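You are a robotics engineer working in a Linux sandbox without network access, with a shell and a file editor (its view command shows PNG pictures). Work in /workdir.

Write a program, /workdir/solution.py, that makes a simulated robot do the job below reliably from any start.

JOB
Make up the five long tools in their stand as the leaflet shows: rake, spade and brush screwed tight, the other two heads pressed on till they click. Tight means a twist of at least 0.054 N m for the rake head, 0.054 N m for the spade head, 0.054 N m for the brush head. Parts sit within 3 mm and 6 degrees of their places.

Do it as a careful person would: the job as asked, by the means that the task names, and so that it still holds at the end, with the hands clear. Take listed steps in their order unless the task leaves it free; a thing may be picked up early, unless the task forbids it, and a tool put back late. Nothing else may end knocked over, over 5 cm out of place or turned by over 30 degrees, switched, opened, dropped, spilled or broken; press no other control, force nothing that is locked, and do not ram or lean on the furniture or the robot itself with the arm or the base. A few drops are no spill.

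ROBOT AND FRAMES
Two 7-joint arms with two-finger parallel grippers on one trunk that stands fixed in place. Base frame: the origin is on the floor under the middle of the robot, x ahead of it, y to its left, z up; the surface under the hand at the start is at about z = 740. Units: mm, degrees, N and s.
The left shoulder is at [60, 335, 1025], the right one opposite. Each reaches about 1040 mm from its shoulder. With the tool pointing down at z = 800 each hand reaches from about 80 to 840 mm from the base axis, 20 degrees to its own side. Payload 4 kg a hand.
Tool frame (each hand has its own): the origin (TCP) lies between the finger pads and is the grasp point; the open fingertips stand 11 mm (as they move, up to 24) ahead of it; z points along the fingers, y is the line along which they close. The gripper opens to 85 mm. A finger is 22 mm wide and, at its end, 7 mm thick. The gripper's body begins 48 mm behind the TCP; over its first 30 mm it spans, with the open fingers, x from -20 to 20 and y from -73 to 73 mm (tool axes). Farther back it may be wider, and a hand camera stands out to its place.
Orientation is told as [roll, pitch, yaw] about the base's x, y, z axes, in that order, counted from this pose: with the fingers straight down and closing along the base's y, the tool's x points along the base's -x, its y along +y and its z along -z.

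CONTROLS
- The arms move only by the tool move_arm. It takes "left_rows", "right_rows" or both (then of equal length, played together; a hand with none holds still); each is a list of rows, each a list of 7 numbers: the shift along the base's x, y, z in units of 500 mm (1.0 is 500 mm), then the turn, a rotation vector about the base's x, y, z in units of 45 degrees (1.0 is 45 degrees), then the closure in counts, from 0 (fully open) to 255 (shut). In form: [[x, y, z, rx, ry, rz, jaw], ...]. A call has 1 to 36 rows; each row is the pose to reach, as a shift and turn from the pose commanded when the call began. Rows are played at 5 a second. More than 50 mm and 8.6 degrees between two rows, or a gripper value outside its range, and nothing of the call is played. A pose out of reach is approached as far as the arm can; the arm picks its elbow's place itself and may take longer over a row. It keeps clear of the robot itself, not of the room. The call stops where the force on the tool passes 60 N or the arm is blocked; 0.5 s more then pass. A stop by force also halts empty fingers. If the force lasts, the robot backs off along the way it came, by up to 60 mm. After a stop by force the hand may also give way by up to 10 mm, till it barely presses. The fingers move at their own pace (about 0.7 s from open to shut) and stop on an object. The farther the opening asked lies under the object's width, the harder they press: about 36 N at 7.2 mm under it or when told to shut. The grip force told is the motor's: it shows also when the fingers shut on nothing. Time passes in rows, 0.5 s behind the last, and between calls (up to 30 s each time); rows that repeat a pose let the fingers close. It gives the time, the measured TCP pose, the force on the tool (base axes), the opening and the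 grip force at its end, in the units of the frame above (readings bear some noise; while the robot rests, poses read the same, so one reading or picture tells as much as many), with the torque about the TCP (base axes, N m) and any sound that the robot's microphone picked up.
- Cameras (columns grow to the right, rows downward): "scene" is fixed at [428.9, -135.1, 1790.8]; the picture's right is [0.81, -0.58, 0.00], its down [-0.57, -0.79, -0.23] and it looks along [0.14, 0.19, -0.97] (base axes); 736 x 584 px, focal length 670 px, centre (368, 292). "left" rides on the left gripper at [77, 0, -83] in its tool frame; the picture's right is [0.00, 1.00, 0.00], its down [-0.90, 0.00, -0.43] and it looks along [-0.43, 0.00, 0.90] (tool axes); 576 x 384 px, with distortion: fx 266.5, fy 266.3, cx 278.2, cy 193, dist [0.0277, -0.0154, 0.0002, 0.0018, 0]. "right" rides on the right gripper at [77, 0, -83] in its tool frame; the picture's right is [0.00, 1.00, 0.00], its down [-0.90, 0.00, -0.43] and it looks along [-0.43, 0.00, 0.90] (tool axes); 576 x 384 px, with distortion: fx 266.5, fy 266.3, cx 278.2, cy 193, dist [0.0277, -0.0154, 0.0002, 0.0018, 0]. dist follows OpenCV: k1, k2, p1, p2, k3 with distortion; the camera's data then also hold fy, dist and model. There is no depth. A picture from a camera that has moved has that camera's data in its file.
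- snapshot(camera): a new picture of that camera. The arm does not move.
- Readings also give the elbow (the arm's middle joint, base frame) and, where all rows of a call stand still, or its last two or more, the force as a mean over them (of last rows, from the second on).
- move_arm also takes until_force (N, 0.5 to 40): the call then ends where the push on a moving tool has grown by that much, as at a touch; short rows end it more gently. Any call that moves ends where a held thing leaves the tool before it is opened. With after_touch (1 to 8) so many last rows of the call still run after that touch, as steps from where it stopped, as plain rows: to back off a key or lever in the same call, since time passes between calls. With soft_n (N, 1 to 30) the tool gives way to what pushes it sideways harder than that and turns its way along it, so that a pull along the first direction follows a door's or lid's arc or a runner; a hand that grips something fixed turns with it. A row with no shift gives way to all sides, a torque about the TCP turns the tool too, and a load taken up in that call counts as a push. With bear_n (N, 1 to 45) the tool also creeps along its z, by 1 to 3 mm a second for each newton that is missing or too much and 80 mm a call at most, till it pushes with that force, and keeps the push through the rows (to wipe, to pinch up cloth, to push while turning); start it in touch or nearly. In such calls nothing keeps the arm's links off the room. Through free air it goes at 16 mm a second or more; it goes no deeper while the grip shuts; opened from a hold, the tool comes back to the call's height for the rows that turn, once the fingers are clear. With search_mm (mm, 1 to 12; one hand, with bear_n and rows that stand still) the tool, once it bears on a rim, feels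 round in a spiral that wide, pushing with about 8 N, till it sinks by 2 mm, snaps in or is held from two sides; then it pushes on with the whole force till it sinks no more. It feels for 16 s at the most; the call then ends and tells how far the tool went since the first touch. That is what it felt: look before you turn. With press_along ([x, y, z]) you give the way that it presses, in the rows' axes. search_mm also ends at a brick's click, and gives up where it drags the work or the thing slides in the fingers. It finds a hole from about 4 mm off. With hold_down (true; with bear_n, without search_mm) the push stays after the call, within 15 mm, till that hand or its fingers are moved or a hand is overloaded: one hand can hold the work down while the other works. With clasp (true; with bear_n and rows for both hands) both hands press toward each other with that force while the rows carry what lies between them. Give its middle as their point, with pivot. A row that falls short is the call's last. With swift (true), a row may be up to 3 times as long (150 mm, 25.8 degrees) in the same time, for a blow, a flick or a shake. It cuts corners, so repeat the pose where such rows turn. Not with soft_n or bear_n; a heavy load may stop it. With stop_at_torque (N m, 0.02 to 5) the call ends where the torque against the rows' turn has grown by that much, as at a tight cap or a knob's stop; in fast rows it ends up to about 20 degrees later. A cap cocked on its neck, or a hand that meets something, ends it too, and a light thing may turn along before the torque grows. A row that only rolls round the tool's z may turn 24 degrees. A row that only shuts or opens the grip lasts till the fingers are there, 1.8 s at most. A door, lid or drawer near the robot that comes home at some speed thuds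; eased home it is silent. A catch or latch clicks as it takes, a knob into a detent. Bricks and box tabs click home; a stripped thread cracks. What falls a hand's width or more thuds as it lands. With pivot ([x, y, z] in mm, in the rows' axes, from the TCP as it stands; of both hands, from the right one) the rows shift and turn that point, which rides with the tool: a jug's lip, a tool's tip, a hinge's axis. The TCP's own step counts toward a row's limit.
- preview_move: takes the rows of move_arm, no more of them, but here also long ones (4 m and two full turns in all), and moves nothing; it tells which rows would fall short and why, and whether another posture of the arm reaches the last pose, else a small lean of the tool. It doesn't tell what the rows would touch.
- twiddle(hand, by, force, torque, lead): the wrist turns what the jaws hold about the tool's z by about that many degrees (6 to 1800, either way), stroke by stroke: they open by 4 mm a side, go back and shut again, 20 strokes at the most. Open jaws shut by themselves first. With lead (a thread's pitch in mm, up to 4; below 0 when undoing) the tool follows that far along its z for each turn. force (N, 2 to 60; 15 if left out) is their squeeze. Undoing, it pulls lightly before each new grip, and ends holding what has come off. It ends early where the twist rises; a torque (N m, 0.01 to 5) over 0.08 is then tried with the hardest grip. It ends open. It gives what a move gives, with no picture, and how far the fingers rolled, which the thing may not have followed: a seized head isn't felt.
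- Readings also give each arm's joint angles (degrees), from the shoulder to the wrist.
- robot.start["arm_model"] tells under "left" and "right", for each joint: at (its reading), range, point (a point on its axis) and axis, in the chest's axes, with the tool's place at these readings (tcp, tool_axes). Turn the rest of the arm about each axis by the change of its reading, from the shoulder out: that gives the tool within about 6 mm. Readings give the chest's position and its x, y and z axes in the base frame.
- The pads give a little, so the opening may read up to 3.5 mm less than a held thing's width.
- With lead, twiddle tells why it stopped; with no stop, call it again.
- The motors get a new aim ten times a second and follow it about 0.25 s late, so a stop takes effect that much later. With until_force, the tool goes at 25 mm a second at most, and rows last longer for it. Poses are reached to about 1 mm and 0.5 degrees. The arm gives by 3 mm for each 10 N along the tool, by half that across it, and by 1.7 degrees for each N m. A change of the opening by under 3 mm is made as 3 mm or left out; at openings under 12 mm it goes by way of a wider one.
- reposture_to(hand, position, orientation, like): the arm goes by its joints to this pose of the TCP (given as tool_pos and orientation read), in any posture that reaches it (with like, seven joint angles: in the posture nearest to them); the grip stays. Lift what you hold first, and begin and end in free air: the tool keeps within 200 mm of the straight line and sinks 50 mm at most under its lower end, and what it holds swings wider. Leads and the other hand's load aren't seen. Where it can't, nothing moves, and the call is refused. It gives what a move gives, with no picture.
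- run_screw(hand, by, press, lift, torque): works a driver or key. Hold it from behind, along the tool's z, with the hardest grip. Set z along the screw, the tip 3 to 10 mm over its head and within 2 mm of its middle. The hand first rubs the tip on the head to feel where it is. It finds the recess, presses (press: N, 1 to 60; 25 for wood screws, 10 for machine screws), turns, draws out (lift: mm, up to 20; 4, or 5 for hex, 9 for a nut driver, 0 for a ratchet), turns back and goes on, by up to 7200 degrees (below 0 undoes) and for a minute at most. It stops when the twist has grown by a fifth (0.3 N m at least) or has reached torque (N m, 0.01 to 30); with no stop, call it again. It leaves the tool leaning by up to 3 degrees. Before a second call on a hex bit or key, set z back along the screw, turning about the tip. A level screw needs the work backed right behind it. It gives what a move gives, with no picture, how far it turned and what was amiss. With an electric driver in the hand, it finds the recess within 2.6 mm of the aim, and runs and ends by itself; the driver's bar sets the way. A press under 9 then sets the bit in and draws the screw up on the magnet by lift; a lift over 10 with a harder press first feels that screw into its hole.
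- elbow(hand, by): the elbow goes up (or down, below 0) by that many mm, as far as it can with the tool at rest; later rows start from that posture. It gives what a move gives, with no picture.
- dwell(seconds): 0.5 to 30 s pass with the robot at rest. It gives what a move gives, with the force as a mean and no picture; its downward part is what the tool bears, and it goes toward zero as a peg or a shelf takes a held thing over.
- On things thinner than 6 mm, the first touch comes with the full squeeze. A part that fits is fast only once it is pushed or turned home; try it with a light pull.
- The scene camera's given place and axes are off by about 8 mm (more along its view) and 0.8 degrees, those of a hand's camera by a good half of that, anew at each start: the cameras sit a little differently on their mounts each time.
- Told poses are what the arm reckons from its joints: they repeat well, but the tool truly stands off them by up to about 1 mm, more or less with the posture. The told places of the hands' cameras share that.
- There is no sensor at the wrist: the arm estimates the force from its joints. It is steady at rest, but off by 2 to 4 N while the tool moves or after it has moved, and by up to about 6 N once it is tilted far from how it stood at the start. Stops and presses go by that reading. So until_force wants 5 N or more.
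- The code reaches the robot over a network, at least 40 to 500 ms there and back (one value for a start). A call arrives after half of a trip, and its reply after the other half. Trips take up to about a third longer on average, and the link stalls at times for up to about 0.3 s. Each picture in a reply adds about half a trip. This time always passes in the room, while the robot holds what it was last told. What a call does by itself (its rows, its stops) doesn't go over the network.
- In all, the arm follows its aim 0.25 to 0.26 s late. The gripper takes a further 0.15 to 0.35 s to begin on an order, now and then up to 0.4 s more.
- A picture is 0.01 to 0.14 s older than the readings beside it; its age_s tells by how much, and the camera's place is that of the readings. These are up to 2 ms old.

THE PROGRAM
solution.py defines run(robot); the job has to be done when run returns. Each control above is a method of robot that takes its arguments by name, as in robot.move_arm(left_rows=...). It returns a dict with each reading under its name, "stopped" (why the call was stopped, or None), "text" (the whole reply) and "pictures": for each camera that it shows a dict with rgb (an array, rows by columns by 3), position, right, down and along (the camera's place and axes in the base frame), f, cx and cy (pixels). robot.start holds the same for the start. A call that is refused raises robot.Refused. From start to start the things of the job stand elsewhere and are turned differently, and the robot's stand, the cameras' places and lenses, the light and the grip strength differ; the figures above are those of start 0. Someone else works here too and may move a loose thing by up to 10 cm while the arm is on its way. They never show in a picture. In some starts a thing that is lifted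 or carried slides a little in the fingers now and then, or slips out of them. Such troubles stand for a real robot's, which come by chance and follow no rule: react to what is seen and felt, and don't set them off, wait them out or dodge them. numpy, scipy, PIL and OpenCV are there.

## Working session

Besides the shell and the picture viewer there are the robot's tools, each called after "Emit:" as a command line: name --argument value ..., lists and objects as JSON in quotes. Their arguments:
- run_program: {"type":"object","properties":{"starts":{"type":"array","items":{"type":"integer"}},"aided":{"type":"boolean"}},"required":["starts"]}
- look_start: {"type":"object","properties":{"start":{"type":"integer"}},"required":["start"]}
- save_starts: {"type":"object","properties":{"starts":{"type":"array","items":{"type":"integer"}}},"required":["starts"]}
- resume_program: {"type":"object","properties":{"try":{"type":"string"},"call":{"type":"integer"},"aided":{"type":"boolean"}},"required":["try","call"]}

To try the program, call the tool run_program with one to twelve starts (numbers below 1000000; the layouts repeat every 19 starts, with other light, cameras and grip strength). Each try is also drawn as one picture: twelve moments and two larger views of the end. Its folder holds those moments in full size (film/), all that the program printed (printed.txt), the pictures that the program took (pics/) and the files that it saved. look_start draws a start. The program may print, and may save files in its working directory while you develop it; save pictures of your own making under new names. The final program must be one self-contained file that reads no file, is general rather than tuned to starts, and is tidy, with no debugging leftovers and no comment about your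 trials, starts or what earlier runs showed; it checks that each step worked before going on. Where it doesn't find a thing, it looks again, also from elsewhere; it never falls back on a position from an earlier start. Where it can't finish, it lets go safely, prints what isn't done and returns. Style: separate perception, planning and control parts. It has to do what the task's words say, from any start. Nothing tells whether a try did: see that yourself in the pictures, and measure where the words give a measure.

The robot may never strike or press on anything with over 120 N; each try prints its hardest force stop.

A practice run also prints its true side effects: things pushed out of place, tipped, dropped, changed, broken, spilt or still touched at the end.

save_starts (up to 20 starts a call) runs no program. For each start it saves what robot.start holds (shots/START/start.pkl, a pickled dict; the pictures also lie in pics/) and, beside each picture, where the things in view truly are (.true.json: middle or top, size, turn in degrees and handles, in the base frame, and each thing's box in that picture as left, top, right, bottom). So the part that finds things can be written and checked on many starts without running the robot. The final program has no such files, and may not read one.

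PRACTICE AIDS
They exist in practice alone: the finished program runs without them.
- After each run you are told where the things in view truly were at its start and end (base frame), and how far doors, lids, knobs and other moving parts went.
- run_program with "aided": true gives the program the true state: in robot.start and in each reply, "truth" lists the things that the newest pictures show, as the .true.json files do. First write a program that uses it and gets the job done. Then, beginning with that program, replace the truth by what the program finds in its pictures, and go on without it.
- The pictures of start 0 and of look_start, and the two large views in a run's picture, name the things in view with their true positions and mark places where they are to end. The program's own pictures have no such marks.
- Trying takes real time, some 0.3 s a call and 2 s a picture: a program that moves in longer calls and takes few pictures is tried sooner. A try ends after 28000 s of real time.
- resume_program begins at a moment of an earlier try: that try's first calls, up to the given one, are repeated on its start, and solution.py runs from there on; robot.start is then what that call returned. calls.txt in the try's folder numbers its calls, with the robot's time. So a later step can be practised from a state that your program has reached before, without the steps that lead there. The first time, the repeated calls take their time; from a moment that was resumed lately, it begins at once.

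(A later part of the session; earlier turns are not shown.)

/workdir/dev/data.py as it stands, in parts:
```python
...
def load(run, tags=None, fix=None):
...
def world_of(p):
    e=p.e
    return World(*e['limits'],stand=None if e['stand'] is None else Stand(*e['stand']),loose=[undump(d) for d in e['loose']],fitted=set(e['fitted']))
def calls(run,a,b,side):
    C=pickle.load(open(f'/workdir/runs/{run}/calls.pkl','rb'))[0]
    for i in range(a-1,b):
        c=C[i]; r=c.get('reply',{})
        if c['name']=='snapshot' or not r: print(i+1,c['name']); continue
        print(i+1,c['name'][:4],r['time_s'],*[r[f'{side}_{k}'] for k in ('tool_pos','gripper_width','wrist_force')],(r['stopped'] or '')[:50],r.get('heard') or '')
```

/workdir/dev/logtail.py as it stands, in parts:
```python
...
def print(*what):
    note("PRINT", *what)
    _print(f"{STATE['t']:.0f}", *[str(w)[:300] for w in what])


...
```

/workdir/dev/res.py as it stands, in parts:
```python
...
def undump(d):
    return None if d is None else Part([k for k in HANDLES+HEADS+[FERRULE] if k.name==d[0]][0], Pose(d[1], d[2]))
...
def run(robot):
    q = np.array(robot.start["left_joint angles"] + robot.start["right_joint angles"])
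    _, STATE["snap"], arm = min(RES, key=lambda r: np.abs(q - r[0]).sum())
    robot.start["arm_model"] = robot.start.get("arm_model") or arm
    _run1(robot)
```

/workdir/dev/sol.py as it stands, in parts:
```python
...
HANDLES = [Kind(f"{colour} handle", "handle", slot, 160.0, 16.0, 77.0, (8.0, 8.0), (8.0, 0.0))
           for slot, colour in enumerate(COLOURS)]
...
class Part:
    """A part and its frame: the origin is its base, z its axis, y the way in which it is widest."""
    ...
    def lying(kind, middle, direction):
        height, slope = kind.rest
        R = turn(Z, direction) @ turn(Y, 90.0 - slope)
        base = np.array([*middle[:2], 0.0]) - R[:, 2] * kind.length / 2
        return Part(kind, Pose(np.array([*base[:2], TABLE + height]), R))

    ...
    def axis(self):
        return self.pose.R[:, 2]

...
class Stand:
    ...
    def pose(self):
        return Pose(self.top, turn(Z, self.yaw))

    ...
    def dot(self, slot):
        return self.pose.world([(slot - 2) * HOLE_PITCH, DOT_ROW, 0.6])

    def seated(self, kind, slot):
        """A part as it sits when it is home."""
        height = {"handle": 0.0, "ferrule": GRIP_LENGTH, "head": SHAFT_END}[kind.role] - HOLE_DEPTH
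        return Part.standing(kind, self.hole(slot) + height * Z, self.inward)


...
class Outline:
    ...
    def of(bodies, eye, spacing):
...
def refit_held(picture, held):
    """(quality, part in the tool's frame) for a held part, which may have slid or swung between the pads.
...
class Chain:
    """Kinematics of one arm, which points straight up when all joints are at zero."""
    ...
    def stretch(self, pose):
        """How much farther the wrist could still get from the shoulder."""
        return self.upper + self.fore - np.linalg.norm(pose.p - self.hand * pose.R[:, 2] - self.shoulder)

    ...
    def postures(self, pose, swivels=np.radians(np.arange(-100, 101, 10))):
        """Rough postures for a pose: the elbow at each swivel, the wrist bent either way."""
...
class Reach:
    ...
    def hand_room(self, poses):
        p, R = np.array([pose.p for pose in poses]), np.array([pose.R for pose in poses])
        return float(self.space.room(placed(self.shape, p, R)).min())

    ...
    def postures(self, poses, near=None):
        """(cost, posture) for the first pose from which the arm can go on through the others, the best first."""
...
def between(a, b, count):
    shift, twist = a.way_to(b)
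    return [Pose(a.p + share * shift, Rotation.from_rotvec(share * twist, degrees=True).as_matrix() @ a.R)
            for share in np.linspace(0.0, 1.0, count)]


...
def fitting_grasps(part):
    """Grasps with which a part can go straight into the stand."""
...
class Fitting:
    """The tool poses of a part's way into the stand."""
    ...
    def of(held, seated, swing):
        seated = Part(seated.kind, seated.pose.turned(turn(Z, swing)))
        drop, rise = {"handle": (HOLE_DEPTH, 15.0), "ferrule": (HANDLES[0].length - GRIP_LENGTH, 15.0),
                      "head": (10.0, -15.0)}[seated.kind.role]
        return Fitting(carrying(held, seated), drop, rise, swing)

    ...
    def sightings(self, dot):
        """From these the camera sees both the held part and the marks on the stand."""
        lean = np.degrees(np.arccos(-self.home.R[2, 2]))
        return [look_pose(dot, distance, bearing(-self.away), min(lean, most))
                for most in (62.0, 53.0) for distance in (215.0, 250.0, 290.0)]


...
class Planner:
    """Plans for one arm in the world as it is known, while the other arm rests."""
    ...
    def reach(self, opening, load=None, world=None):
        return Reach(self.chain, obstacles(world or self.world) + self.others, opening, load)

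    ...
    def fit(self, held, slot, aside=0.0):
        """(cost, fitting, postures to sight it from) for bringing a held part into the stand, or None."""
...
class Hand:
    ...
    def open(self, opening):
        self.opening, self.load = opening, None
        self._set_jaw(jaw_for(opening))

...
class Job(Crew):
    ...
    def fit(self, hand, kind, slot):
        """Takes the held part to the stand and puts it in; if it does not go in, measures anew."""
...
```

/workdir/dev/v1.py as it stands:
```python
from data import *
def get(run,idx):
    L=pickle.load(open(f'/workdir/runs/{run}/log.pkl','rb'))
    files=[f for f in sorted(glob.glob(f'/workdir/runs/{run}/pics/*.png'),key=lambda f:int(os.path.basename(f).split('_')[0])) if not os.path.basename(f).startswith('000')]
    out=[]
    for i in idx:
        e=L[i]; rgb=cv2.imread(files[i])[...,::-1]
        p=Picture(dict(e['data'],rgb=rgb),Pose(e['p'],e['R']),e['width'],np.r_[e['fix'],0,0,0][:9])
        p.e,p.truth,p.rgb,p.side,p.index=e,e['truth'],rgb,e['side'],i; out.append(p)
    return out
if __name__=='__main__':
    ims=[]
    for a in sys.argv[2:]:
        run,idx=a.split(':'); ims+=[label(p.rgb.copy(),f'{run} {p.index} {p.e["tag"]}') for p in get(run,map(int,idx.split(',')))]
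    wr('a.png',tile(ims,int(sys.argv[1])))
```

```bash
cd /workdir/dev; ./tr.sh 048_start315 150 345 170 | grep -v "refit_stand\|sink" | head -30; echo; grep -n "red handle" ../runs/044_start220/trace.txt | sed -e 's/\[ */[/g; s/  */ /g' | cut -c1-140; cat > t93.py <<'EOF'
from v1 import *
for run in ('048_start315','044_start220'):
    L=pickle.load(open(f'/workdir/runs/{run}/log.pkl','rb')); C,S,arm=pickle.load(open(f'/workdir/runs/{run}/calls.pkl','rb'))
    for i,e in enumerate(L[:40]):
        if e['tag']=='check_hold' and e['load'][0]=='red handle':
            p=get(run,[i])[0]; w=world_of(p); side=e['side']; h0=undump(e['load']); q,h=refit_held(p,h0)
            ch=Chain(arm[side],np.array([0.1,0,1024.8])); qq=np.array(C[e['call']-1]['reply'][f'{side}_joint angles'])
            pl=Planner(ch,qq,w)
            r=[pl.fit(x,0) for x in (h0,h)]
            print(run,i,side,'lean',np.degrees(np.arcsin(h0.axis[2])).round(1),np.degrees(np.arcsin(h.axis[2])).round(1),(h.pose.p-h0.pose.p).round(1),[x and round(x[0]) for x in r])
EOF
python t93.py; cat ../src/p2_motion.py
```

```text
[153s c78 p13] pick wiper [745. -37. 748.] left [180.0, 25.0, 11.0, 0.0, 3.0, 0.0, 0.0] 
[166s c85 p14] refit_loose q 0.66 moved [0.3 -0.5 0. ] err [-0.4 -0.6 0. ] tilt 90
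[173s c90 p14] put_down 
[194s c99 p14] make_up red handle 0 cpu 13
[194s c99 p14] pick red handle [517. 101. 748.] right [0.0, -12.0, 6.0, 0.0, 0.0, 0.0, 0.0] 
[212s c108 p15] refit_loose q 0.65 moved [-0.2 0.3 0. ] err [-0.7 0. 0. ] tilt 90
[219s c113 p15] fit red handle 0 
[220s c115 p16] refit_held q 0.66 moved [0.2 1.1 0.4] 0.4deg w 16.1 err [-0.2 -0.6 -0.1] tilt 90
[220s c115 p16] PRINT Setback: the red handle cannot be fitted as it is held.
[220s c115 p16] take_stock cpu 13
[220s c115 p16] put_down 
[273s c148 p23] refit_seated q 0.11 h -1.4 f 0.0 true err [178.5 424.8 82.1] tilt 90 
[279s c152 p24] refit_seated q 0.06 h 3.3 f 0.0 true err [178.3 424.7 82.1] tilt 90 
[279s c152 p24] find_parts 15/15 red:0.65 yel:0.59 gre:0.61 blu:0.62 whi:0.62 fer:0.62 fer:0.69 fer:0.70 fer:0.71 fer:0.68 rak:0.58 spa:0.61 bru:0.69 tam:0.58 wip:0.63
[279s c152 p24] make_up red handle 0 cpu 21
[279s c152 p24] pick red handle [527. -150. 748.] right [0.0, -12.0, 6.0, 0.0, 0.0, 0.0, 0.0] 
[301s c160 p25] refit_loose q 0.64 moved [0. 0.3 0. ] err [-0.8 0. 0. ] tilt 90
[308s c165 p25] fit red handle 0 
[309s c167 p26] refit_held q 0.66 moved [-0.4 0.9 0.2] 0.6deg w 16.1 err [-0.6 -0.3 0.4] tilt 90
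[318s c172 p27] refit_held q 0.62 moved [-1. -0.2 -1. ] 0.2deg w 16.1 err [-1. -0.3 0.7] tilt 16
[335s c185 p28] refit_seated q 0.53 h 0.3 f 0.0 true err [-1. 0.3 0.2] tilt 0 
[335s c185 p28] make_up yellow handle 1 cpu 22
[335s c185 p28] pick yellow handle [545. 250. 748.] left [0.0, -12.0, 6.0, 0.0, 0.0, 0.0, 0.0] 

18:[245s c118 p20] make_up red handle 0 cpu 17
19:[245s c118 p20] pick red handle [518. 100. 748.] right [0.0, -12.0, 6.0, 0.0, 0.0, 0.0, 0.0] 
21:[270s c128 p21] fit red handle 0 
23:[271s c130 p22] PRINT Setback: the red handle cannot be fitted as it is held.
32:[345s c168 p30] make_up red handle 0 cpu 24
33:[345s c168 p30] pick red handle [526. -152. 748.] right [0.0, -12.0, 6.0, 0.0, 0.0, 0.0, 0.0] 
35:[377s c181 p31] fit red handle 0 
37:[379s c183 p32] PRINT Setback: the red handle cannot be fitted as it is held.
46:[447s c219 p40] make_up red handle 0 cpu 30
47:[447s c219 p40] pick red handle [528. -151. 748.] right [0.0, -12.0, 6.0, 0.0, 0.0, 0.0, 0.0] 
49:[478s c232 p41] fit red handle 0 


class Reach:
    """Postures and routes for one arm, with one shape of hand and load, among one set of obstacles."""

    def __init__(self, chain, blocks, opening, load=None):
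        self.chain, self.space = chain, Space(blocks)
        self.shape = hand_shape(round(opening))
        if load is not None:
            self.shape = np.r_[self.shape, part_shape(load)]

    def hand_room(self, poses):
        p, R = np.array([pose.p for pose in poses]), np.array([pose.R for pose in poses])
        return float(self.space.room(placed(self.shape, p, R)).min())

    def room(self, q):
        """The room that the hand has, and that the rest of the arm has."""
        p, R, joints, _ = self.chain.forward(q)
        return np.stack([self.space.room(placed(self.shape, p, R)), self.space.room(arm_shape(joints))], -1)

    def postures(self, poses, near=None):
        """(cost, posture) for the first pose from which the arm can go on through the others, the best first."""
        chain = self.chain
        if min(chain.stretch(pose) for pose in poses) < 10.0:
            return []
        q = chain.postures(poses[0])
        q = q[chain.slack(q) > 5.0]
        cost, good, first = 0.3 * np.abs(q[:, 2]), np.ones(len(q), bool), None
        for pose in poses if len(q) else ():
            q, there = chain.settle(q, pose)
            first = q if first is None else first
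            slack, room = chain.slack(q), self.space.room(arm_shape(chain.forward(q)[2]))
            good &= there & (slack > 5.0) & (room > 5.0)
            strain = np.maximum(25 - slack, 0) + np.maximum(25 - np.abs(q[:, 5]), 0) + np.maximum(40 - room, 0) / 2
            cost = cost + 2 * strain / len(poses)
        if near is not None and len(q):
            cost = cost + 0.1 * np.abs(first - near).sum(axis=1)
        return [(cost[i], first[i]) for i in np.argsort(cost) if good[i]]

    def route(self, start, goal):
        """Postures that lead from one posture to another in short legs and touch nothing, or None."""
        if np.abs(goal - start).max() < 1.5:
            return []
        if self.room(goal)[0] < 1.0:
            return None
        exits, entries = self._detours(start), self._detours(goal)
        ways = sorted(((a + b + np.linalg.norm(pa - pb), i, j) for i, (a, pa, _) in enumerate(exits)
                       for j, (b, pb, _) in enumerate(entries)))
        for _, i, j in ways:
            a, b = exits[i][2], entries[j][2]
            ends = np.array([a[-1] if a else start, b[-1] if b else goal])
            middle = self._legs(*ends, np.clip(self.room(ends).min(axis=0) - 1.0, [7.0, -np.inf], 10.0))
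            if middle is not None:
                return a + middle + (b[-2::-1] + [goal] if b else [])
        return None

    def _detours(self, q):
        """(length, end, legs) of the clear ways from a posture up and back into more open air."""
        (p, R, _, _), need = self.chain.forward(q), np.minimum(self.room(q) - 1.0, 10.0)
        high = max(TABLE + 260 - p[2], 30.0)
        ways = [(0.0, p, [])]
        for shift in ([0, 0, 60], [-70, 0, 20], [0, 0, high], [-70, 0, high], [-140, 0, 60], [0, 0, high + 70],
                      [0, 80, 40], [0, -80, 40]):
            pose = Pose(p + shift, R)
            end, there = self.chain.settle(q, pose) if self.chain.stretch(pose) > 5.0 else (q, False)
            legs = self._legs(q, end, need) if there else None
            if legs is not None:
                ways.append((np.linalg.norm(shift), pose.p, legs))
        return ways

    def _legs(self, start, goal, need):
        """Blends the joints, if possible with the TCP kept on the straight line."""
        chain = self.chain
        p0, p1 = chain.forward(start)[0], chain.forward(goal)[0]
        count = max(1, int(np.ceil(max(np.abs(goal - start).max() / 50, np.linalg.norm(p1 - p0) / 300))))
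        plain, line = (np.linspace(a, b, count + 1)[1:-1] for a, b in ((start, goal), (p0, p1)))
        choices = [plain]
        if count > 1:
            bent, there = chain.settle(plain, Pose(line, chain.forward(plain)[1]))
            choices = [bent, plain] if there.all() and np.abs(bent - plain).max() < 30.0 else choices

        def clear(a, b):
            steps = np.linspace(a, b, 4 + int(np.abs(b - a).sum() / 4 + np.linalg.norm(p1 - p0) / count / 25))
            heights = chain.forward(steps)[0][:, 2]
            floor = max(min(heights[[0, -1]]), min(p0[2], p1[2])) - 35.0
            return chain.slack(b) > 3.0 and heights.min() > floor and (self.room(steps) >= need).all()

        return next(([*stops, goal] for stops in choices if all(map(clear, [start, *stops], [*stops, goal]))), None)

    def byways(self, start, goal):
        """Postures in open air by way of which there may be a route where there is no direct one."""
        rng = np.random.default_rng(0)
        q = start + rng.uniform(0.0, 1.0, (1500, 1)) * (goal - start) + rng.normal(0.0, 30.0, (1500, 7))
        q = q[(self.chain.slack(q) > 10.0) & (self.chain.forward(q)[0][:, 2] > TABLE + 200.0)]
        q = q[self.room(q).min(axis=1) > 40.0] if len(q) else q
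        return q[np.argsort(np.linalg.norm(q - start, axis=1) + np.linalg.norm(q - goal, axis=1))[:150:10]]Traceback (most recent call last):
  File "/workdir/dev/t93.py", line 7, in <module>
    ch=Chain(arm[side],np.array([0.1,0,1024.8])); qq=np.array(C[e['call']-1]['reply'][f'{side}_joint angles'])
                                                              ~~~~~~~~~~~~~~~~~~~~~~~^^^^^^^^^^^^^^^^^^^^^^^^
KeyError: 'right_joint angles'
```

```bash
cd /workdir/dev; cat > t93.py <<'EOF'
from v1 import *
def why(pl,held,slot):
    kind,world=held.kind,pl.world
    near=pl.reach(kind.width+14.0,world=replace(world,fitted={f for f in world.fitted if f[1]!=slot})); laden=pl.reach(kind.width,held)
    f=Fitting.of(held,world.stand.seated(kind,slot),0.0); poses=[f.approach,f.above,f.home,f.withdrawn]
    s=f.sightings(world.stand.dot(slot))
    return 'room',round(near.hand_room(poses),1),'stretch',round(min(pl.chain.stretch(p) for p in poses)),'post',len(near.postures(poses)),[(round(laden.hand_room([x])),round(laden.hand_room(between(x,poses[0],6))),len(near.postures([x,*poses]))) for x in s]
for run in ('048_start315','044_start220'):
    L=pickle.load(open(f'/workdir/runs/{run}/log.pkl','rb')); C,S,arm=pickle.load(open(f'/workdir/runs/{run}/calls.pkl','rb'))
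    for i,e in enumerate(L[:44]):
        if e['tag']=='check_hold' and e['load'][0]=='red handle' and L[i-1]['tag']=='pick':
            p=get(run,[i])[0]; w=world_of(p); side=e['side']; h0=undump(e['load']); q,h=refit_held(p,h0)
            ch=Chain(arm[side],np.array([0.1,0,1024.8])); qq=np.array(C[e['call']-2]['reply'][f'{side}_joint angles'])
            pl=Planner(ch,qq,w)
            r=[pl.fit(x,0) for x in (h0,h)]
            print(run,i,side,'lean',np.degrees(np.arcsin(h0.axis[2])).round(1),np.degrees(np.arcsin(h.axis[2])).round(1),(h.pose.p-h0.pose.p).round(1),[x and round(x[0]) for x in r])
            print('   ',why(pl,h0,0)); print('   ',why(pl,h,0))
    ch=Chain(arm['left'],np.array([0.1,0,1024.8])); pl=Planner(ch,np.array(C[3]['reply']['left_joint angles']),w)
    for g in fitting_grasps(Part.lying(HANDLES[0],np.array([520,100.]),0))[:6]: r=pl.fit(g.held,0); print('left',g.style.lean,r and round(r[0]),why(pl,g.held,0)[:6])
EOF
python t93.py
```

```text
048_start315 15 right lean -12.0 -12.4 [0.2 1.1 0.4] [22, None]
    ('room', 22.0, 'stretch', 10, 'post', 32, [(32, 12, 29), (54, 12, 29), (77, 12, 29), (43, 12, 29), (70, 12, 29), (99, 12, 28)])
    ('room', 22.1, 'stretch', 10, 'post', 0, [(31, 12, 0), (53, 12, 0), (78, 12, 0), (42, 12, 0), (70, 12, 0), (99, 12, 0)])
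048_start315 25 right lean -12.0 -12.6 [-0.4  0.9  0.2] [29, 29]
    ('room', 22.0, 'stretch', 11, 'post', 32, [(32, 12, 29), (53, 12, 29), (77, 12, 29), (43, 12, 29), (70, 12, 29), (99, 12, 28)])
    ('room', 22.9, 'stretch', 10, 'post', 32, [(31, 12, 31), (53, 12, 31), (77, 12, 31), (42, 12, 30), (69, 12, 30), (98, 12, 30)])
left -12.0 48 ('room', 22.0, 'stretch', 379, 'post', 16)
left -5.0 58 ('room', 16.9, 'stretch', 366, 'post', 22)
left -19.0 49 ('room', 22.6, 'stretch', 384, 'post', 17)
left -12.0 48 ('room', 22.0, 'stretch', 379, 'post', 16)
left -5.0 58 ('room', 16.9, 'stretch', 366, 'post', 22)
left -19.0 49 ('room', 22.6, 'stretch', 384, 'post', 17)
044_start220 21 right lean -12.0 -12.2 [0.4 1.  0.2] [22, None]
    ('room', 22.0, 'stretch', 10, 'post', 32, [(32, 12, 29), (54, 12, 29), (77, 12, 29), (43, 12, 29), (70, 12, 29), (99, 12, 29)])
    ('room', 21.8, 'stretch', 10, 'post', 0, [(32, 12, 0), (54, 12, 0), (78, 12, 0), (43, 12, 0), (70, 12, 0), (99, 12, 0)])
044_start220 31 right lean -12.0 -12.3 [-0.6  1.6  1.1] [32, None]
    ('room', 22.0, 'stretch', 11, 'post', 32, [(32, 12, 29), (54, 12, 29), (77, 12, 29), (43, 12, 29), (70, 12, 29), (99, 12, 28)])
    ('room', 23.0, 'stretch', 10, 'post', 0, [(30, 12, 0), (52, 12, 0), (77, 12, 0), (41, 12, 0), (69, 12, 0), (98, 12, 0)])
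044_start220 41 right lean -12.0 -12.4 [0.4 1.3 0.5] [31, 32]
    ('room', 22.0, 'stretch', 11, 'post', 32, [(32, 12, 29), (54, 12, 29), (77, 12, 29), (43, 12, 29), (70, 12, 29), (99, 12, 28)])
    ('room', 21.9, 'stretch', 10, 'post', 32, [(32, 12, 31), (53, 12, 30), (78, 12, 29), (42, 12, 30), (70, 12, 30), (99, 12, 29)])
left -12.0 49 ('room', 22.0, 'stretch', 379, 'post', 16)
left -5.0 51 ('room', 16.9, 'stretch', 366, 'post', 23)
left -19.0 49 ('room', 22.6, 'stretch', 383, 'post', 17)
left -12.0 49 ('room', 22.0, 'stretch', 379, 'post', 16)
left -5.0 51 ('room', 16.9, 'stretch', 366, 'post', 23)
left -19.0 49 ('room', 22.6, 'stretch', 383, 'post', 17)
```

```bash
cd /workdir/src; wc -l *.py; grep -n "stretch" *.py
```

```text
    82 a_geom.py
   161 b_things.py
   142 c1_hand.py
   543 c2_job.py
    74 kin.py
   125 p1_space.py
    96 p2_motion.py
   391 p3_plans.py
   257 s1_picture.py
   160 s2_stand.py
   280 s4_parts.py
  2311 total
kin.py:34:    def stretch(self, pose):
p2_motion.py:24:        if min(chain.stretch(pose) for pose in poses) < 10.0:
p2_motion.py:65:            end, there = self.chain.settle(q, pose) if self.chain.stretch(pose) > 5.0 else (q, False)
p3_plans.py:269:            if self.chain.stretch(pose) > 10.0 and reach.hand_room([pose]) > 15.0:
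p3_plans.py:275:        if min(self.chain.stretch(pose) for pose in poses) < 10.0:
p3_plans.py:373:        free = [reach.hand_room([pose]) > 6.0 and self.chain.stretch(pose) > 10.0 for pose in poses]
```

```bash
cd /workdir/src; cat p2_motion.py
```

```text
class Reach:
    """Postures and routes for one arm, with one shape of hand and load, among one set of obstacles."""

    def __init__(self, chain, blocks, opening, load=None):
        self.chain, self.space = chain, Space(blocks)
        self.shape = hand_shape(round(opening))
        if load is not None:
            self.shape = np.r_[self.shape, part_shape(load)]

    def hand_room(self, poses):
        p, R = np.array([pose.p for pose in poses]), np.array([pose.R for pose in poses])
        return float(self.space.room(placed(self.shape, p, R)).min())

    def room(self, q):
        """The room that the hand has, and that the rest of the arm has."""
        p, R, joints, _ = self.chain.forward(q)
        return np.stack([self.space.room(placed(self.shape, p, R)), self.space.room(arm_shape(joints))], -1)

    def postures(self, poses, near=None):
        """(cost, posture) for the first pose from which the arm can go on through the others, the best first."""
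        chain = self.chain
        if min(chain.stretch(pose) for pose in poses) < 10.0:
            return []
        q = chain.postures(poses[0])
        q = q[chain.slack(q) > 5.0]
        cost, good, first = 0.3 * np.abs(q[:, 2]), np.ones(len(q), bool), None
        for pose in poses if len(q) else ():
            q, there = chain.settle(q, pose)
            first = q if first is None else first
            slack, room = chain.slack(q), self.space.room(arm_shape(chain.forward(q)[2]))
            good &= there & (slack > 5.0) & (room > 5.0)
            strain = np.maximum(25 - slack, 0) + np.maximum(25 - np.abs(q[:, 5]), 0) + np.maximum(40 - room, 0) / 2
            cost = cost + 2 * strain / len(poses)
        if near is not None and len(q):
            cost = cost + 0.1 * np.abs(first - near).sum(axis=1)
        return [(cost[i], first[i]) for i in np.argsort(cost) if good[i]]

    def route(self, start, goal):
        """Postures that lead from one posture to another in short legs and touch nothing, or None."""
        if np.abs(goal - start).max() < 1.5:
            return []
        if self.room(goal)[0] < 1.0:
            return None
        exits, entries = self._detours(start), self._detours(goal)
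        ways = sorted(((a + b + np.linalg.norm(pa - pb), i, j) for i, (a, pa, _) in enumerate(exits)
                       for j, (b, pb, _) in enumerate(entries)))
        for _, i, j in ways:
            a, b = exits[i][2], entries[j][2]
            ends = np.array([a[-1] if a else start, b[-1] if b else goal])
            middle = self._legs(*ends, np.clip(self.room(ends).min(axis=0) - 1.0, [7.0, -np.inf], 10.0))
            if middle is not None:
                return a + middle + (b[-2::-1] + [goal] if b else [])
        return None

    def _detours(self, q):
        """(length, end, legs) of the clear ways from a posture up and back into more open air."""
        (p, R, _, _), need = self.chain.forward(q), np.minimum(self.room(q) - 1.0, 10.0)
        high = max(TABLE + 260 - p[2], 30.0)
        ways = [(0.0, p, [])]
        for shift in ([0, 0, 60], [-70, 0, 20], [0, 0, high], [-70, 0, high], [-140, 0, 60], [0, 0, high + 70],
                      [0, 80, 40], [0, -80, 40]):
            pose = Pose(p + shift, R)
            end, there = self.chain.settle(q, pose) if self.chain.stretch(pose) > 5.0 else (q, False)
            legs = self._legs(q, end, need) if there else None
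            if legs is not None:
                ways.append((np.linalg.norm(shift), pose.p, legs))
        return ways

    def _legs(self, start, goal, need):
        """Blends the joints, if possible with the TCP kept on the straight line."""
        chain = self.chain
        p0, p1 = chain.forward(start)[0], chain.forward(goal)[0]
        count = max(1, int(np.ceil(max(np.abs(goal - start).max() / 50, np.linalg.norm(p1 - p0) / 300))))
        plain, line = (np.linspace(a, b, count + 1)[1:-1] for a, b in ((start, goal), (p0, p1)))
        choices = [plain]
        if count > 1:
            bent, there = chain.settle(plain, Pose(line, chain.forward(plain)[1]))
            choices = [bent, plain] if there.all() and np.abs(bent - plain).max() < 30.0 else choices

        def clear(a, b):
            steps = np.linspace(a, b, 4 + int(np.abs(b - a).sum() / 4 + np.linalg.norm(p1 - p0) / count / 25))
            heights = chain.forward(steps)[0][:, 2]
            floor = max(min(heights[[0, -1]]), min(p0[2], p1[2])) - 35.0
            return chain.slack(b) > 3.0 and heights.min() > floor and (self.room(steps) >= need).all()

        return next(([*stops, goal] for stops in choices if all(map(clear, [start, *stops], [*stops, goal]))), None)

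    def byways(self, start, goal):
        """Postures in open air by way of which there may be a route where there is no direct one."""
        rng = np.random.default_rng(0)
        q = start + rng.uniform(0.0, 1.0, (1500, 1)) * (goal - start) + rng.normal(0.0, 30.0, (1500, 7))
        q = q[(self.chain.slack(q) > 10.0) & (self.chain.forward(q)[0][:, 2] > TABLE + 200.0)]
        q = q[self.room(q).min(axis=1) > 40.0] if len(q) else q
        return q[np.argsort(np.linalg.norm(q - start, axis=1) + np.linalg.norm(q - goal, axis=1))[:150:10]]
```

```bash
cd /workdir/src; cat kin.py; cat p3_plans.py
```

```text
def spin(axis, rad):
    """Rotation matrices about one axis, for an array of angles."""
    k = np.array([[0, -axis[2], axis[1]], [axis[2], 0, -axis[0]], [-axis[1], axis[0], 0]])
    rad = np.asarray(rad)[..., None, None]
    return np.eye(3) + np.sin(rad) * k + (1 - np.cos(rad)) * (k @ k)


class Chain:
    """Kinematics of one arm, which points straight up when all joints are at zero."""

    def __init__(self, model, chest):
        self.low, self.high = np.array(model["range"], float).T
        self.points, self.axes = np.array(model["point"]) + chest, unit(model["axis"])
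        self.tcp, self.tool = np.array(model["tcp"]) + chest, np.array(model["tool_axes"]).T
        self.tcp, self.tool, self.points, self.axes = self.forward(-np.array(model["at"], float))
        self.signs = np.sign(self.axes.sum(axis=1))
        self.shoulder = self.points[1]
        self.upper, self.fore, self.hand = np.diff([*self.points[1::2, 2], self.tcp[2]])

    def forward(self, q):
        """Tool place, tool axes, joint points and joint axes, for one posture or an array of them."""
        q = np.radians(q)
        R, t = np.broadcast_to(np.eye(3), q.shape[:-1] + (3, 3)), np.zeros(q.shape[:-1] + (3,))
        points, axes = [], []
        for i in range(7):
            points.append(R @ self.points[i] + t)
            axes.append(R @ self.axes[i])
            R = R @ spin(self.axes[i], q[..., i])
            t = points[-1] - R @ self.points[i]
        return R @ self.tcp + t, R @ self.tool, np.stack(points, -2), np.stack(axes, -2)

    def stretch(self, pose):
        """How much farther the wrist could still get from the shoulder."""
        return self.upper + self.fore - np.linalg.norm(pose.p - self.hand * pose.R[:, 2] - self.shoulder)

    def slack(self, q):
        return np.minimum(q - self.low, self.high - q).min(axis=-1)

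    def postures(self, pose, swivels=np.radians(np.arange(-100, 101, 10))):
        """Rough postures for a pose: the elbow at each swivel, the wrist bent either way."""
        wrist = pose.p - self.hand * pose.R[:, 2]
        d = np.linalg.norm(wrist - self.shoulder)
        along = (self.upper ** 2 - self.fore ** 2 + d * d) / (2 * d)
        if abs(along) >= self.upper:
            return np.empty((0, 7))
        n = (wrist - self.shoulder) / d
        up = unit(Z - n * n[2])
        ring = np.outer(np.cos(swivels), up) + np.outer(np.sin(swivels), np.cross(n, up))
        upper = n * along + ring * np.sqrt(self.upper ** 2 - along ** 2)
        R, angles = np.eye(3), []
        for link in (upper, n * d - upper):
            v = unit(np.einsum("...ji,...j->...i", R, link))
            angles += [np.arctan2(v[:, 1], v[:, 0]), np.arccos(v[:, 2])]
            R = R @ spin(Z, angles[-2]) @ spin(Y, angles[-1])
        M = R.transpose(0, 2, 1) @ pose.R @ self.tool.T
        q = [np.stack(angles + [np.arctan2(s * M[:, 1, 2], s * M[:, 0, 2]), s * np.arccos(M[:, 2, 2].clip(-1, 1)),
                                np.arctan2(s * M[:, 2, 1], -s * M[:, 2, 0])], 1) for s in (1, -1)]
        return np.degrees(np.concatenate(q)) * self.signs

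    def settle(self, q, pose, rounds=12):
        """The postures nearest to q that reach the pose, and whether each got there."""
        q = np.array(q, float)
        for _ in range(rounds):
            p, R, points, axes = self.forward(q)
            twist = Rotation.from_matrix(pose.R @ np.swapaxes(R, -1, -2)).as_rotvec()
            error = np.concatenate([pose.p - p, 300 * twist], -1)
            if np.abs(error).max() < 0.05:
                break
            J = np.concatenate([np.cross(axes, p[..., None, :] - points), 300 * axes], -1)
            weights = np.linalg.solve(np.swapaxes(J, -1, -2) @ J + 25 * np.eye(6), error[..., None])
            q = q + np.degrees((J @ weights)[..., 0]).clip(-20, 20)
        return q, np.abs(error).max(axis=-1) < 1.0


# ======================================================================================================
# Planning: looks, grasps, and the ways into the stand
# ======================================================================================================

CAMERA_AXIS = unit([-0.43, 0.0, 0.90])
STRAIGHT_DOWN = 25.5    # the lean at which a hand's camera looks straight down
TABLE_GAP = 1.5         # left between the fingers and the table
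SCREW_OPENING = 22.0


def look_pose(target, distance, camera_side=0.0, lean=STRAIGHT_DOWN):
    R = tool_axes(camera_side, lean)
    return Pose(target - R @ (distance * CAMERA_AXIS + CAMERA_PLACE), R)


def close_looks(part):
    """Lists of poses for a look at a part from above and, to tell how high a raised part is, for one at a slant."""
    return [[look_pose(part.middle, distance, side, lean) for distance in (230.0, 300.0, 370.0)
             for side in (0.0, 40.0, -40.0) for lean in leans]
            for leans in [(STRAIGHT_DOWN, 12.0, 40.0), (55.0, -5.0)][:1 + part.raised]]


def inspection(stand, slot, distance=235.0, side=0.0, lean=62.0):
    """From here the camera sees one whole tool and the marks on the stand."""
    return look_pose(stand.hole(slot) + 55.0 * Z, distance, stand.inward + side, lean)


def between(a, b, count):
    shift, twist = a.way_to(b)
    return [Pose(a.p + share * shift, Rotation.from_rotvec(share * twist, degrees=True).as_matrix() @ a.R)
            for share in np.linspace(0.0, 1.0, count)]


@dataclass(frozen=True)
class Style:
    """A way of taking a part."""
    side: float         # the bearing of the camera from a lying part's tip, or from a standing part's face
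    lean: float
    play: float         # the room between each finger and the part
    askew: float = 0.0  # the angle by which the fingers will swing the part into line
    back: float = 0.0   # how much nearer to its base than usual the part is taken; below 0, a head goes by its bulk
    high: float = 0.0   # how much less deep than usual the fingers go
    roll: float = 0.0   # the hand's tilt towards one finger


@dataclass(frozen=True, eq=False)
class Grasp:
    """Where the fingers take a part, how wide they are before and after, and how it then sits in the tool's frame."""
    pose: Pose
    opening: float
    width: float
    held: Part
    style: Style = None
    cost: float = 0.0

    @property
    def hover(self):
        return self.pose.shifted(-90.0 * self.pose.R[:, 2])

    @property
    def lifted(self):
        return self.pose.shifted(45.0 * Z)


def grasp_of(part, style, cost=0.0):
    kind, sin, cos = part.kind, np.sin(np.radians(style.lean)), np.cos(np.radians(style.lean))
    tip_height = TABLE_GAP + style.high + FINGER_HALF_WIDTH * abs(sin)
    width = kind.width if style.back >= 0.0 else 2 * kind.bulk[0]
    if part.steep:
        facing = bearing(part.pose.R[:, 0]) + style.side
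        model = Part.standing(kind, part.pose.p, facing) if part.axis[2] > 0 else part
        foot = part.at(0.0 if part.axis[2] > 0 else kind.hold)
        tip = foot + heading(facing) * FINGER_HALF_WIDTH * cos * np.sign(sin) + tip_height * Z
    else:
        flat, hold = Part.lying(kind, part.middle, bearing(part.axis)), kind.hold - style.back
        model = Part(kind, flat.pose.turned(turn(Z, style.askew), flat.at(min(hold - 9.0, kind.length - 7.5))))
        facing = bearing(model.axis) + style.side
        rise, slant = flat.at(7.0)[2] - TABLE - tip_height, sin * np.cos(np.radians(style.side))
        edge = min((FINGER_HALF_WIDTH - rise * slant) / cos, rise * cos / slant if slant > 0.01 else np.inf)
        tip = (model.at(hold) - heading(bearing(model.axis)) * edge) * [1, 1, 0] + (TABLE + tip_height) * Z
    R = tool_axes(facing, style.lean)
    pose = Pose(tip - R[:, 2] * fingertip(width), R)
    if style.roll:
        pose = pose.turned(turn(model.axis, style.roll), model.at(7.0))
    held = model.rolled(90.0 * part.on_edge).held_by(pose)
    if part.raised and not part.steep:
        tilt = turn(np.cross(part.axis, Z), part.slope - flat.slope)
        pose = pose.turned(tilt, flat.middle).shifted(part.middle - flat.middle)
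    return Grasp(pose, width + 2 * style.play, width, held, style, cost)


@lru_cache(maxsize=None)
def suited(kind, style):
    """A style for a lying part, drawn back along a head's socket till the fingers miss its bulk. None if that
    leaves too little to hold, or if the open fingers would land on the part."""
    part = Part.lying(kind, np.zeros(2), 0.0)
    whole, bulk = Space(part_blocks(part)), Space(part_blocks(part)[-1:])
    by_socket = kind.role == "head" and style.back >= 0.0
    for back in np.arange(8.0 if by_socket else 1.0):
        grasp = grasp_of(part, replace(style, back=style.back + back))
        wide, shut = (placed(hand_shape(round(opening)), grasp.pose.p, grasp.pose.R) for opening in (grasp.opening, grasp.width))
        if whole.room(wide) > 1.5 and (not by_socket or bulk.room(shut) > 0.5):
            return grasp.style
    return None


def grasps_in(part, styles, cost_of):
    """The grasps in those of the styles that suit a part, the best first."""
    styles = styles if part.steep else filter(None, (suited(part.kind, style) for style in styles))
    return sorted((grasp_of(part, style, cost_of(style)) for style in styles), key=lambda grasp: grasp.cost)


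def fitting_grasps(part):
    """Grasps with which a part can go straight into the stand."""
    if part.raised:
        return []
    if part.steep:
        leans = (38.0, 46.0, 54.0, 33.0)
        styles = [Style(side, lean, play) for lean in leans for side in np.arange(0.0, 360.0, 15.0) for play in (7.0, 4.0)]
    else:   # upright fingers reach deepest round a head's thin socket
        leans = (0.0, -5.0, -12.0, -19.0) if part.kind.role == "head" else (-12.0, -5.0, -19.0)
        styles = [Style(0.0, lean, play, askew) for lean in leans for play in (6.0, 4.0)
                  for askew in ((0.0, 180.0) if part.kind is FERRULE else (0.0,))]
    weight = 3.0 if part.kind.role == "head" else 1.0
    return grasps_in(part, styles, lambda style: weight * abs(style.lean - leans[0]) + 4 * (7.0 - style.play))


def moving_grasps(part):
    """Grasps that only have to bring a part to a better spot on the table."""
    spare = 2.0 if part.raised else 0.0     # its height is less well known
    if part.steep:
        leans = (12.0, -12.0, 25.0, 38.0, 52.0) if part.axis[2] > 0 else (-12.0, -25.0, -38.0)
        styles = [Style(side, lean, play, high=spare + high) for lean in leans for side in np.arange(0.0, 360.0, 20.0)
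                  for play, high in ((7.0, 0.0), (4.0, 0.0), (4.0, 2.0))]
    else:
        bulky = part.kind in (TAMPER, WIPER) and not part.on_edge
        backs = (0.0, 20.0, 38.0) if part.kind.role == "handle" else (0.0, -27.0) if bulky else (0.0,)
        styles = [Style(side, lean, play, askew, back, spare + high, roll)
                  for lean in (0.0, 12.0, -12.0, 25.0, 38.0, 52.0) for side in (0.0, 180.0)
                  for askew in (0.0, 15.0, -15.0, 30.0, -30.0)
                  for play, high, roll in ((11.0, 0.0, 0.0), (6.0, 0.0, 0.0), (6.0, 2.0, 0.0), (5.0, 3.0, 12.0), (5.0, 3.0, -12.0))
                  for back in backs if back >= 0.0 or not askew]     # cork and sponge would jam, not swing
    return grasps_in(part, styles, lambda style: abs(style.lean) / 4 + 15 * abs(style.back) / part.kind.hold + abs(style.askew)
                     + abs(style.roll) + 3 * (11.0 - style.play) + 5 * style.high)


def release_of(held, width):
    """The grasp that sets a held part on the table as it would rest there, or as near to that as the hand can.
    A wiper that is held on edge is tipped so far that it falls flat."""
    kind, opening = held.kind, width + 14.0

    def unrest(tool):
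        part = held.carried_to(tool)
        on_edge = max(abs(part.pose.R[2, 1]) - 0.5, 0.0) if kind is WIPER else 0.0
        slope = min(abs(part.slope - kind.rest[1]), 90.0 - part.slope if kind is FERRULE else np.inf)
        return slope + 100 * on_edge + 10 * abs(tool.R[2, 1])

    tool = min((Pose(np.zeros(3), tool_axes(0.0, lean, roll)) for lean in np.arange(-20.0, 55.0)
                for roll in (0.0, 12.0, -12.0, 45.0, -45.0)), key=unrest)
    fingers = tool.world(np.concatenate(finger_bodies(width) + finger_bodies(opening))) - TABLE_GAP * Z
    lowest = np.concatenate([fingers, *corners_of([held.carried_to(tool)])])[:, 2].min()
    return Grasp(tool.shifted((TABLE - lowest) * Z), opening, width, held)


def carrying(held, goal):
    """The tool pose that brings a held part to where `goal` is."""
    R = goal.pose.R @ held.pose.R.T
    return Pose(goal.pose.p - R @ held.pose.p, R)


@dataclass(frozen=True, eq=False)
class Fitting:
    """The tool poses of a part's way into the stand."""
    home: Pose
    drop: float         # how far above its home the part is clear of the stand and the handle
    rise: float         # how far the open fingers go up as they leave; they duck under the bulk of a head
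    swing: float

    @staticmethod
    def of(held, seated, swing):
        seated = Part(seated.kind, seated.pose.turned(turn(Z, swing)))
        drop, rise = {"handle": (HOLE_DEPTH, 15.0), "ferrule": (HANDLES[0].length - GRIP_LENGTH, 15.0),
                      "head": (10.0, -15.0)}[seated.kind.role]
        return Fitting(carrying(held, seated), drop, rise, swing)

    @property
    def away(self):
        return -heading(bearing(self.home.R[:, 2]))

    @property
    def above(self):
        return self.home.shifted((self.drop + 6.0) * Z)

    @property
    def entry(self):
        return self.above.shifted(10.0 * Z)

    @property
    def approach(self):
        return self.entry.shifted(55.0 * self.away)

    @property
    def withdrawn(self):
        return self.home.shifted(60.0 * self.away + self.rise * Z)

    def sightings(self, dot):
        """From these the camera sees both the held part and the marks on the stand."""
        lean = np.degrees(np.arccos(-self.home.R[2, 2]))
        return [look_pose(dot, distance, bearing(-self.away), min(lean, most))
                for most in (62.0, 53.0) for distance in (215.0, 250.0, 290.0)]


@dataclass(frozen=True, eq=False)
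class Stroke:
    """A clockwise swing of the level hand round the socket of a head."""
    axis: np.ndarray
    first: float
    last: float

    @property
    def angle(self):
        return self.first - self.last

    def at(self, share):
        R = tool_axes(self.first - share * self.angle, 78.0)
        return Pose(self.axis + 2.0 * Z - R[:, 2] * (fingertip(2 * SOCKET_RADIUS) - 8.0), R)

    def through(self, start, end):
        count = int(np.ceil(abs(end - start) * self.angle / 8.0))
        return [self.at(share) for share in np.linspace(start, end, count + 1)[1:]]

    @property
    def entry(self):
        return self.at(0.5).shifted(-55.0 * self.at(0.5).R[:, 2])


@dataclass(frozen=True, eq=False)
class Press:
    """The level hand with shut fingers over the top of a head."""
    axis: np.ndarray
    length: float
    side: float

    @property
    def over(self):
        R = tool_axes(self.side, 78.0)
        return Pose(self.axis + (self.length + FINGER_HALF_WIDTH + 14.0) * Z - R[:, 2] * (fingertip(0.0) - 3.0), R)

    @property
    def entry(self):
        return self.over.shifted(-55.0 * heading(self.side))


class Planner:
    """Plans for one arm in the world as it is known, while the other arm rests."""

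    def __init__(self, chain, q, world, others=()):
        self.chain, self.q, self.world, self.others = chain, q, world, list(others)

    def reach(self, opening, load=None, world=None):
        return Reach(self.chain, obstacles(world or self.world) + self.others, opening, load)

    def look(self, poses):
        """Postures for those of the poses that are in reach and free for the open hand."""
        reach = self.reach(85.0)
        for pose in poses:
            if self.chain.stretch(pose) > 10.0 and reach.hand_room([pose]) > 15.0:
                yield from (q for _, q in reach.postures([pose], self.q)[:2])

    def pick(self, part, grasp, margin=2.5):
        """(cost, posture) over the part for a grasp, or None."""
        poses = [grasp.hover, grasp.pose, grasp.lifted]
        if min(self.chain.stretch(pose) for pose in poses) < 10.0:
            return None
        reach = self.reach(grasp.opening, world=self.world.without(part))
        room = reach.hand_room(between(grasp.hover, grasp.pose, 7) + between(grasp.pose, grasp.lifted, 4))
        postures = reach.postures(poses, self.q) if room > margin else []
        doubt = 5 * max(8.0 - room, 0.0) + 40 * self.world.missed.count((part.kind, grasp.style.side, grasp.style.lean))
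        return (grasp.cost + postures[0][0] + doubt, postures[0][1]) if postures else None

    def fit(self, held, slot, aside=0.0):
        """(cost, fitting, postures to sight it from) for bringing a held part into the stand, or None."""
        kind, world = held.kind, self.world
        near = self.reach(kind.width + 14.0, world=replace(world, fitted={f for f in world.fitted if f[1] != slot}))
        laden, found = self.reach(kind.width, held), []
        round_part = kind in (FERRULE, BRUSH, TAMPER)
        swings = (15.0, 30.0) if round_part else (3.0, 10.0, 20.0, 30.0) if kind.screwed else ()
        for swing in (0.0, *np.outer(swings, (1, -1)).flat):
            fitting = Fitting.of(held, world.stand.seated(kind, slot), swing)
            poses = [fitting.approach, fitting.above, fitting.home, fitting.withdrawn]
            sightings = fitting.sightings(world.stand.dot(slot) + aside * heading(world.stand.yaw))
            for sighting in sightings if near.hand_room(poses) > 5.0 else ():
                clear = laden.hand_room([sighting]) > 12.0 and laden.hand_room(between(sighting, poses[0], 6)) > 5.0
                postures = near.postures([sighting, *poses], self.q) if clear else []
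                if postures:
                    found.append((postures[0][0] + abs(swing) * (1 if round_part else 15), fitting, [q for _, q in postures]))
                    break
            if found and (found[-1][0] < 45.0 or not round_part):
                break
        return min(found, key=lambda plan: plan[0], default=None)

    def fitting_cost(self, held, slot):
        """The cost of fitting a part that is yet to be taken, or None. A blade may turn out to lie rolled."""
        rolls = (0.0, -9.0, 9.0) if held.kind.screwed and held.kind.bladed else (0.0,)
        plans = [self.fit(held.rolled(roll), slot) for roll in rolls]
        return plans[0] and max(plan[0] if plan else 500.0 for plan in plans)

    def pick_and_fit(self, part, slot):
        """(cost, grasp, posture) for the best grasp that takes a part straight into the stand, or None."""
        best, fits = None, {}
        for grasp in fitting_grasps(part):
            if best is not None and grasp.cost > best[0] - 15.0:
                break
            pick, lean = self.pick(part, grasp), grasp.style.lean
            if pick is not None and lean not in fits:
                fits[lean] = self.fitting_cost(grasp.held, slot)
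            if pick is not None and fits[lean] is not None and (best is None or pick[0] < best[0]):
                best = (pick[0], grasp, pick[1], fits[lean])
        return None if best is None else (best[0] + best[3], best[1], best[2])

    def pick_to_move(self, part):
        """(cost, grasp, posture) for the best grasp that gets a part off its spot, or None."""
        best = None
        for grasp in moving_grasps(part):
            if best is not None and grasp.cost > best[0] - 15.0:
                break
            pick = self.pick(part, grasp)
            if pick is not None and (best is None or pick[0] < best[0]):
                best = (pick[0], grasp, pick[1])
        return best

    def put_down(self, held, width, suits):
        """Yields (part, grasp, posture) for free spots where a held part can be let go."""
        world, grasp, kind = self.world, release_of(held, width), held.kind
        part = held.carried_to(grasp.pose)
        reach, space = self.reach(grasp.opening), Space(obstacles(world)[1:])
        stands, choices = kind is FERRULE and part.steep, []
        spots = grid(np.arange(world.front + 50.0, 780.0, 30.0), np.arange(world.border + 40.0, world.wall - 60.0, 30.0), 0.0)
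        spots = spots.reshape(-1, 3)
        for direction in np.arange(-135.0, 181.0, 45.0):
            shape = usual_shapes(kind)[1] if stands else Part.lying(kind, np.zeros(2), direction)
            spheres = placed(part_shape(shape), spots, np.eye(3))
            room = np.minimum(space.room(spheres), spheres[..., 0].min(axis=1) - world.front - 20.0)
            costs = np.linalg.norm(spots[:, :2] - [540.0, 0.6 * self.chain.shoulder[1]], axis=1) - 4 * room.clip(0, 50)
            choices += [(costs[i] + abs(direction) / 2, direction, Part(kind, shape.pose.shifted(spots[i])))
                        for i in np.flatnonzero(room > 10.0)]
        for _, direction, there in sorted(choices, key=lambda choice: choice[0])[:200]:
            spin_by = turn(Z, direction - (0.0 if stands else bearing(part.axis)))
            moved = replace(grasp, pose=grasp.pose.turned(spin_by, part.middle).shifted((there.middle - part.middle) * [1, 1, 0]))
            poses = [moved.lifted, moved.pose, moved.hover]
            postures = reach.postures(poses, self.q) if reach.hand_room(poses) > 8.0 else []
            if postures and suits(there):
                yield there, moved, postures[0][1]

    def lead_in(self, slot, side, poses):
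        """(cost, posture) for looking at a tool, such that the arm can go on from there through some poses."""
        reach = self.reach(85.0)
        for distance in (235.0, 270.0):
            view = inspection(self.world.stand, slot, distance, side - self.world.stand.inward)
            postures = reach.postures([view, *poses], self.q) if reach.hand_room([view]) > 15.0 else []
            if postures:
                return postures
        return []

    def screwing(self, head):
        """(cost, stroke, postures to look from) for the widest stroke round a head on its stud, or None."""
        world, axis = self.world, self.world.stand.seated(head, head.slot).pose.p
        reach = self.reach(SCREW_OPENING, world=replace(world, fitted={f for f in world.fitted if f[1] != head.slot}))
        sides = world.stand.inward + np.arange(50.0, -51.0, -5.0)
        poses = [Stroke(axis, side, side).at(0.0) for side in sides]
        free = [reach.hand_room([pose]) > 6.0 and self.chain.stretch(pose) > 10.0 for pose in poses]
        strokes = [Stroke(axis, sides[a], sides[b]) for a in range(len(sides)) for b in range(a + 6, len(sides))
                   if all(free[a:b + 1])]
        for stroke in sorted(strokes, key=lambda stroke: -stroke.angle):
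            poses = [stroke.entry, *map(stroke.at, (0.5, 0.0, 0.5, 1.0))]
            postures = self.lead_in(head.slot, stroke.last + stroke.angle / 2, poses)
            if postures:
                return postures[0][0] - stroke.angle, stroke, [q for _, q in postures]
        return None

    def pressing(self, head):
        """(cost, press, postures to look from) for pressing a head on, or None."""
        axis = self.world.stand.seated(head, head.slot).pose.p
        for side in self.world.stand.inward + np.array([0.0, 20.0, -20.0]):
            press = Press(axis, head.length, side)
            postures = self.lead_in(head.slot, side, [press.entry, press.over])
            if postures:
                return postures[0][0], press, [q for _, q in postures]
        return None
```

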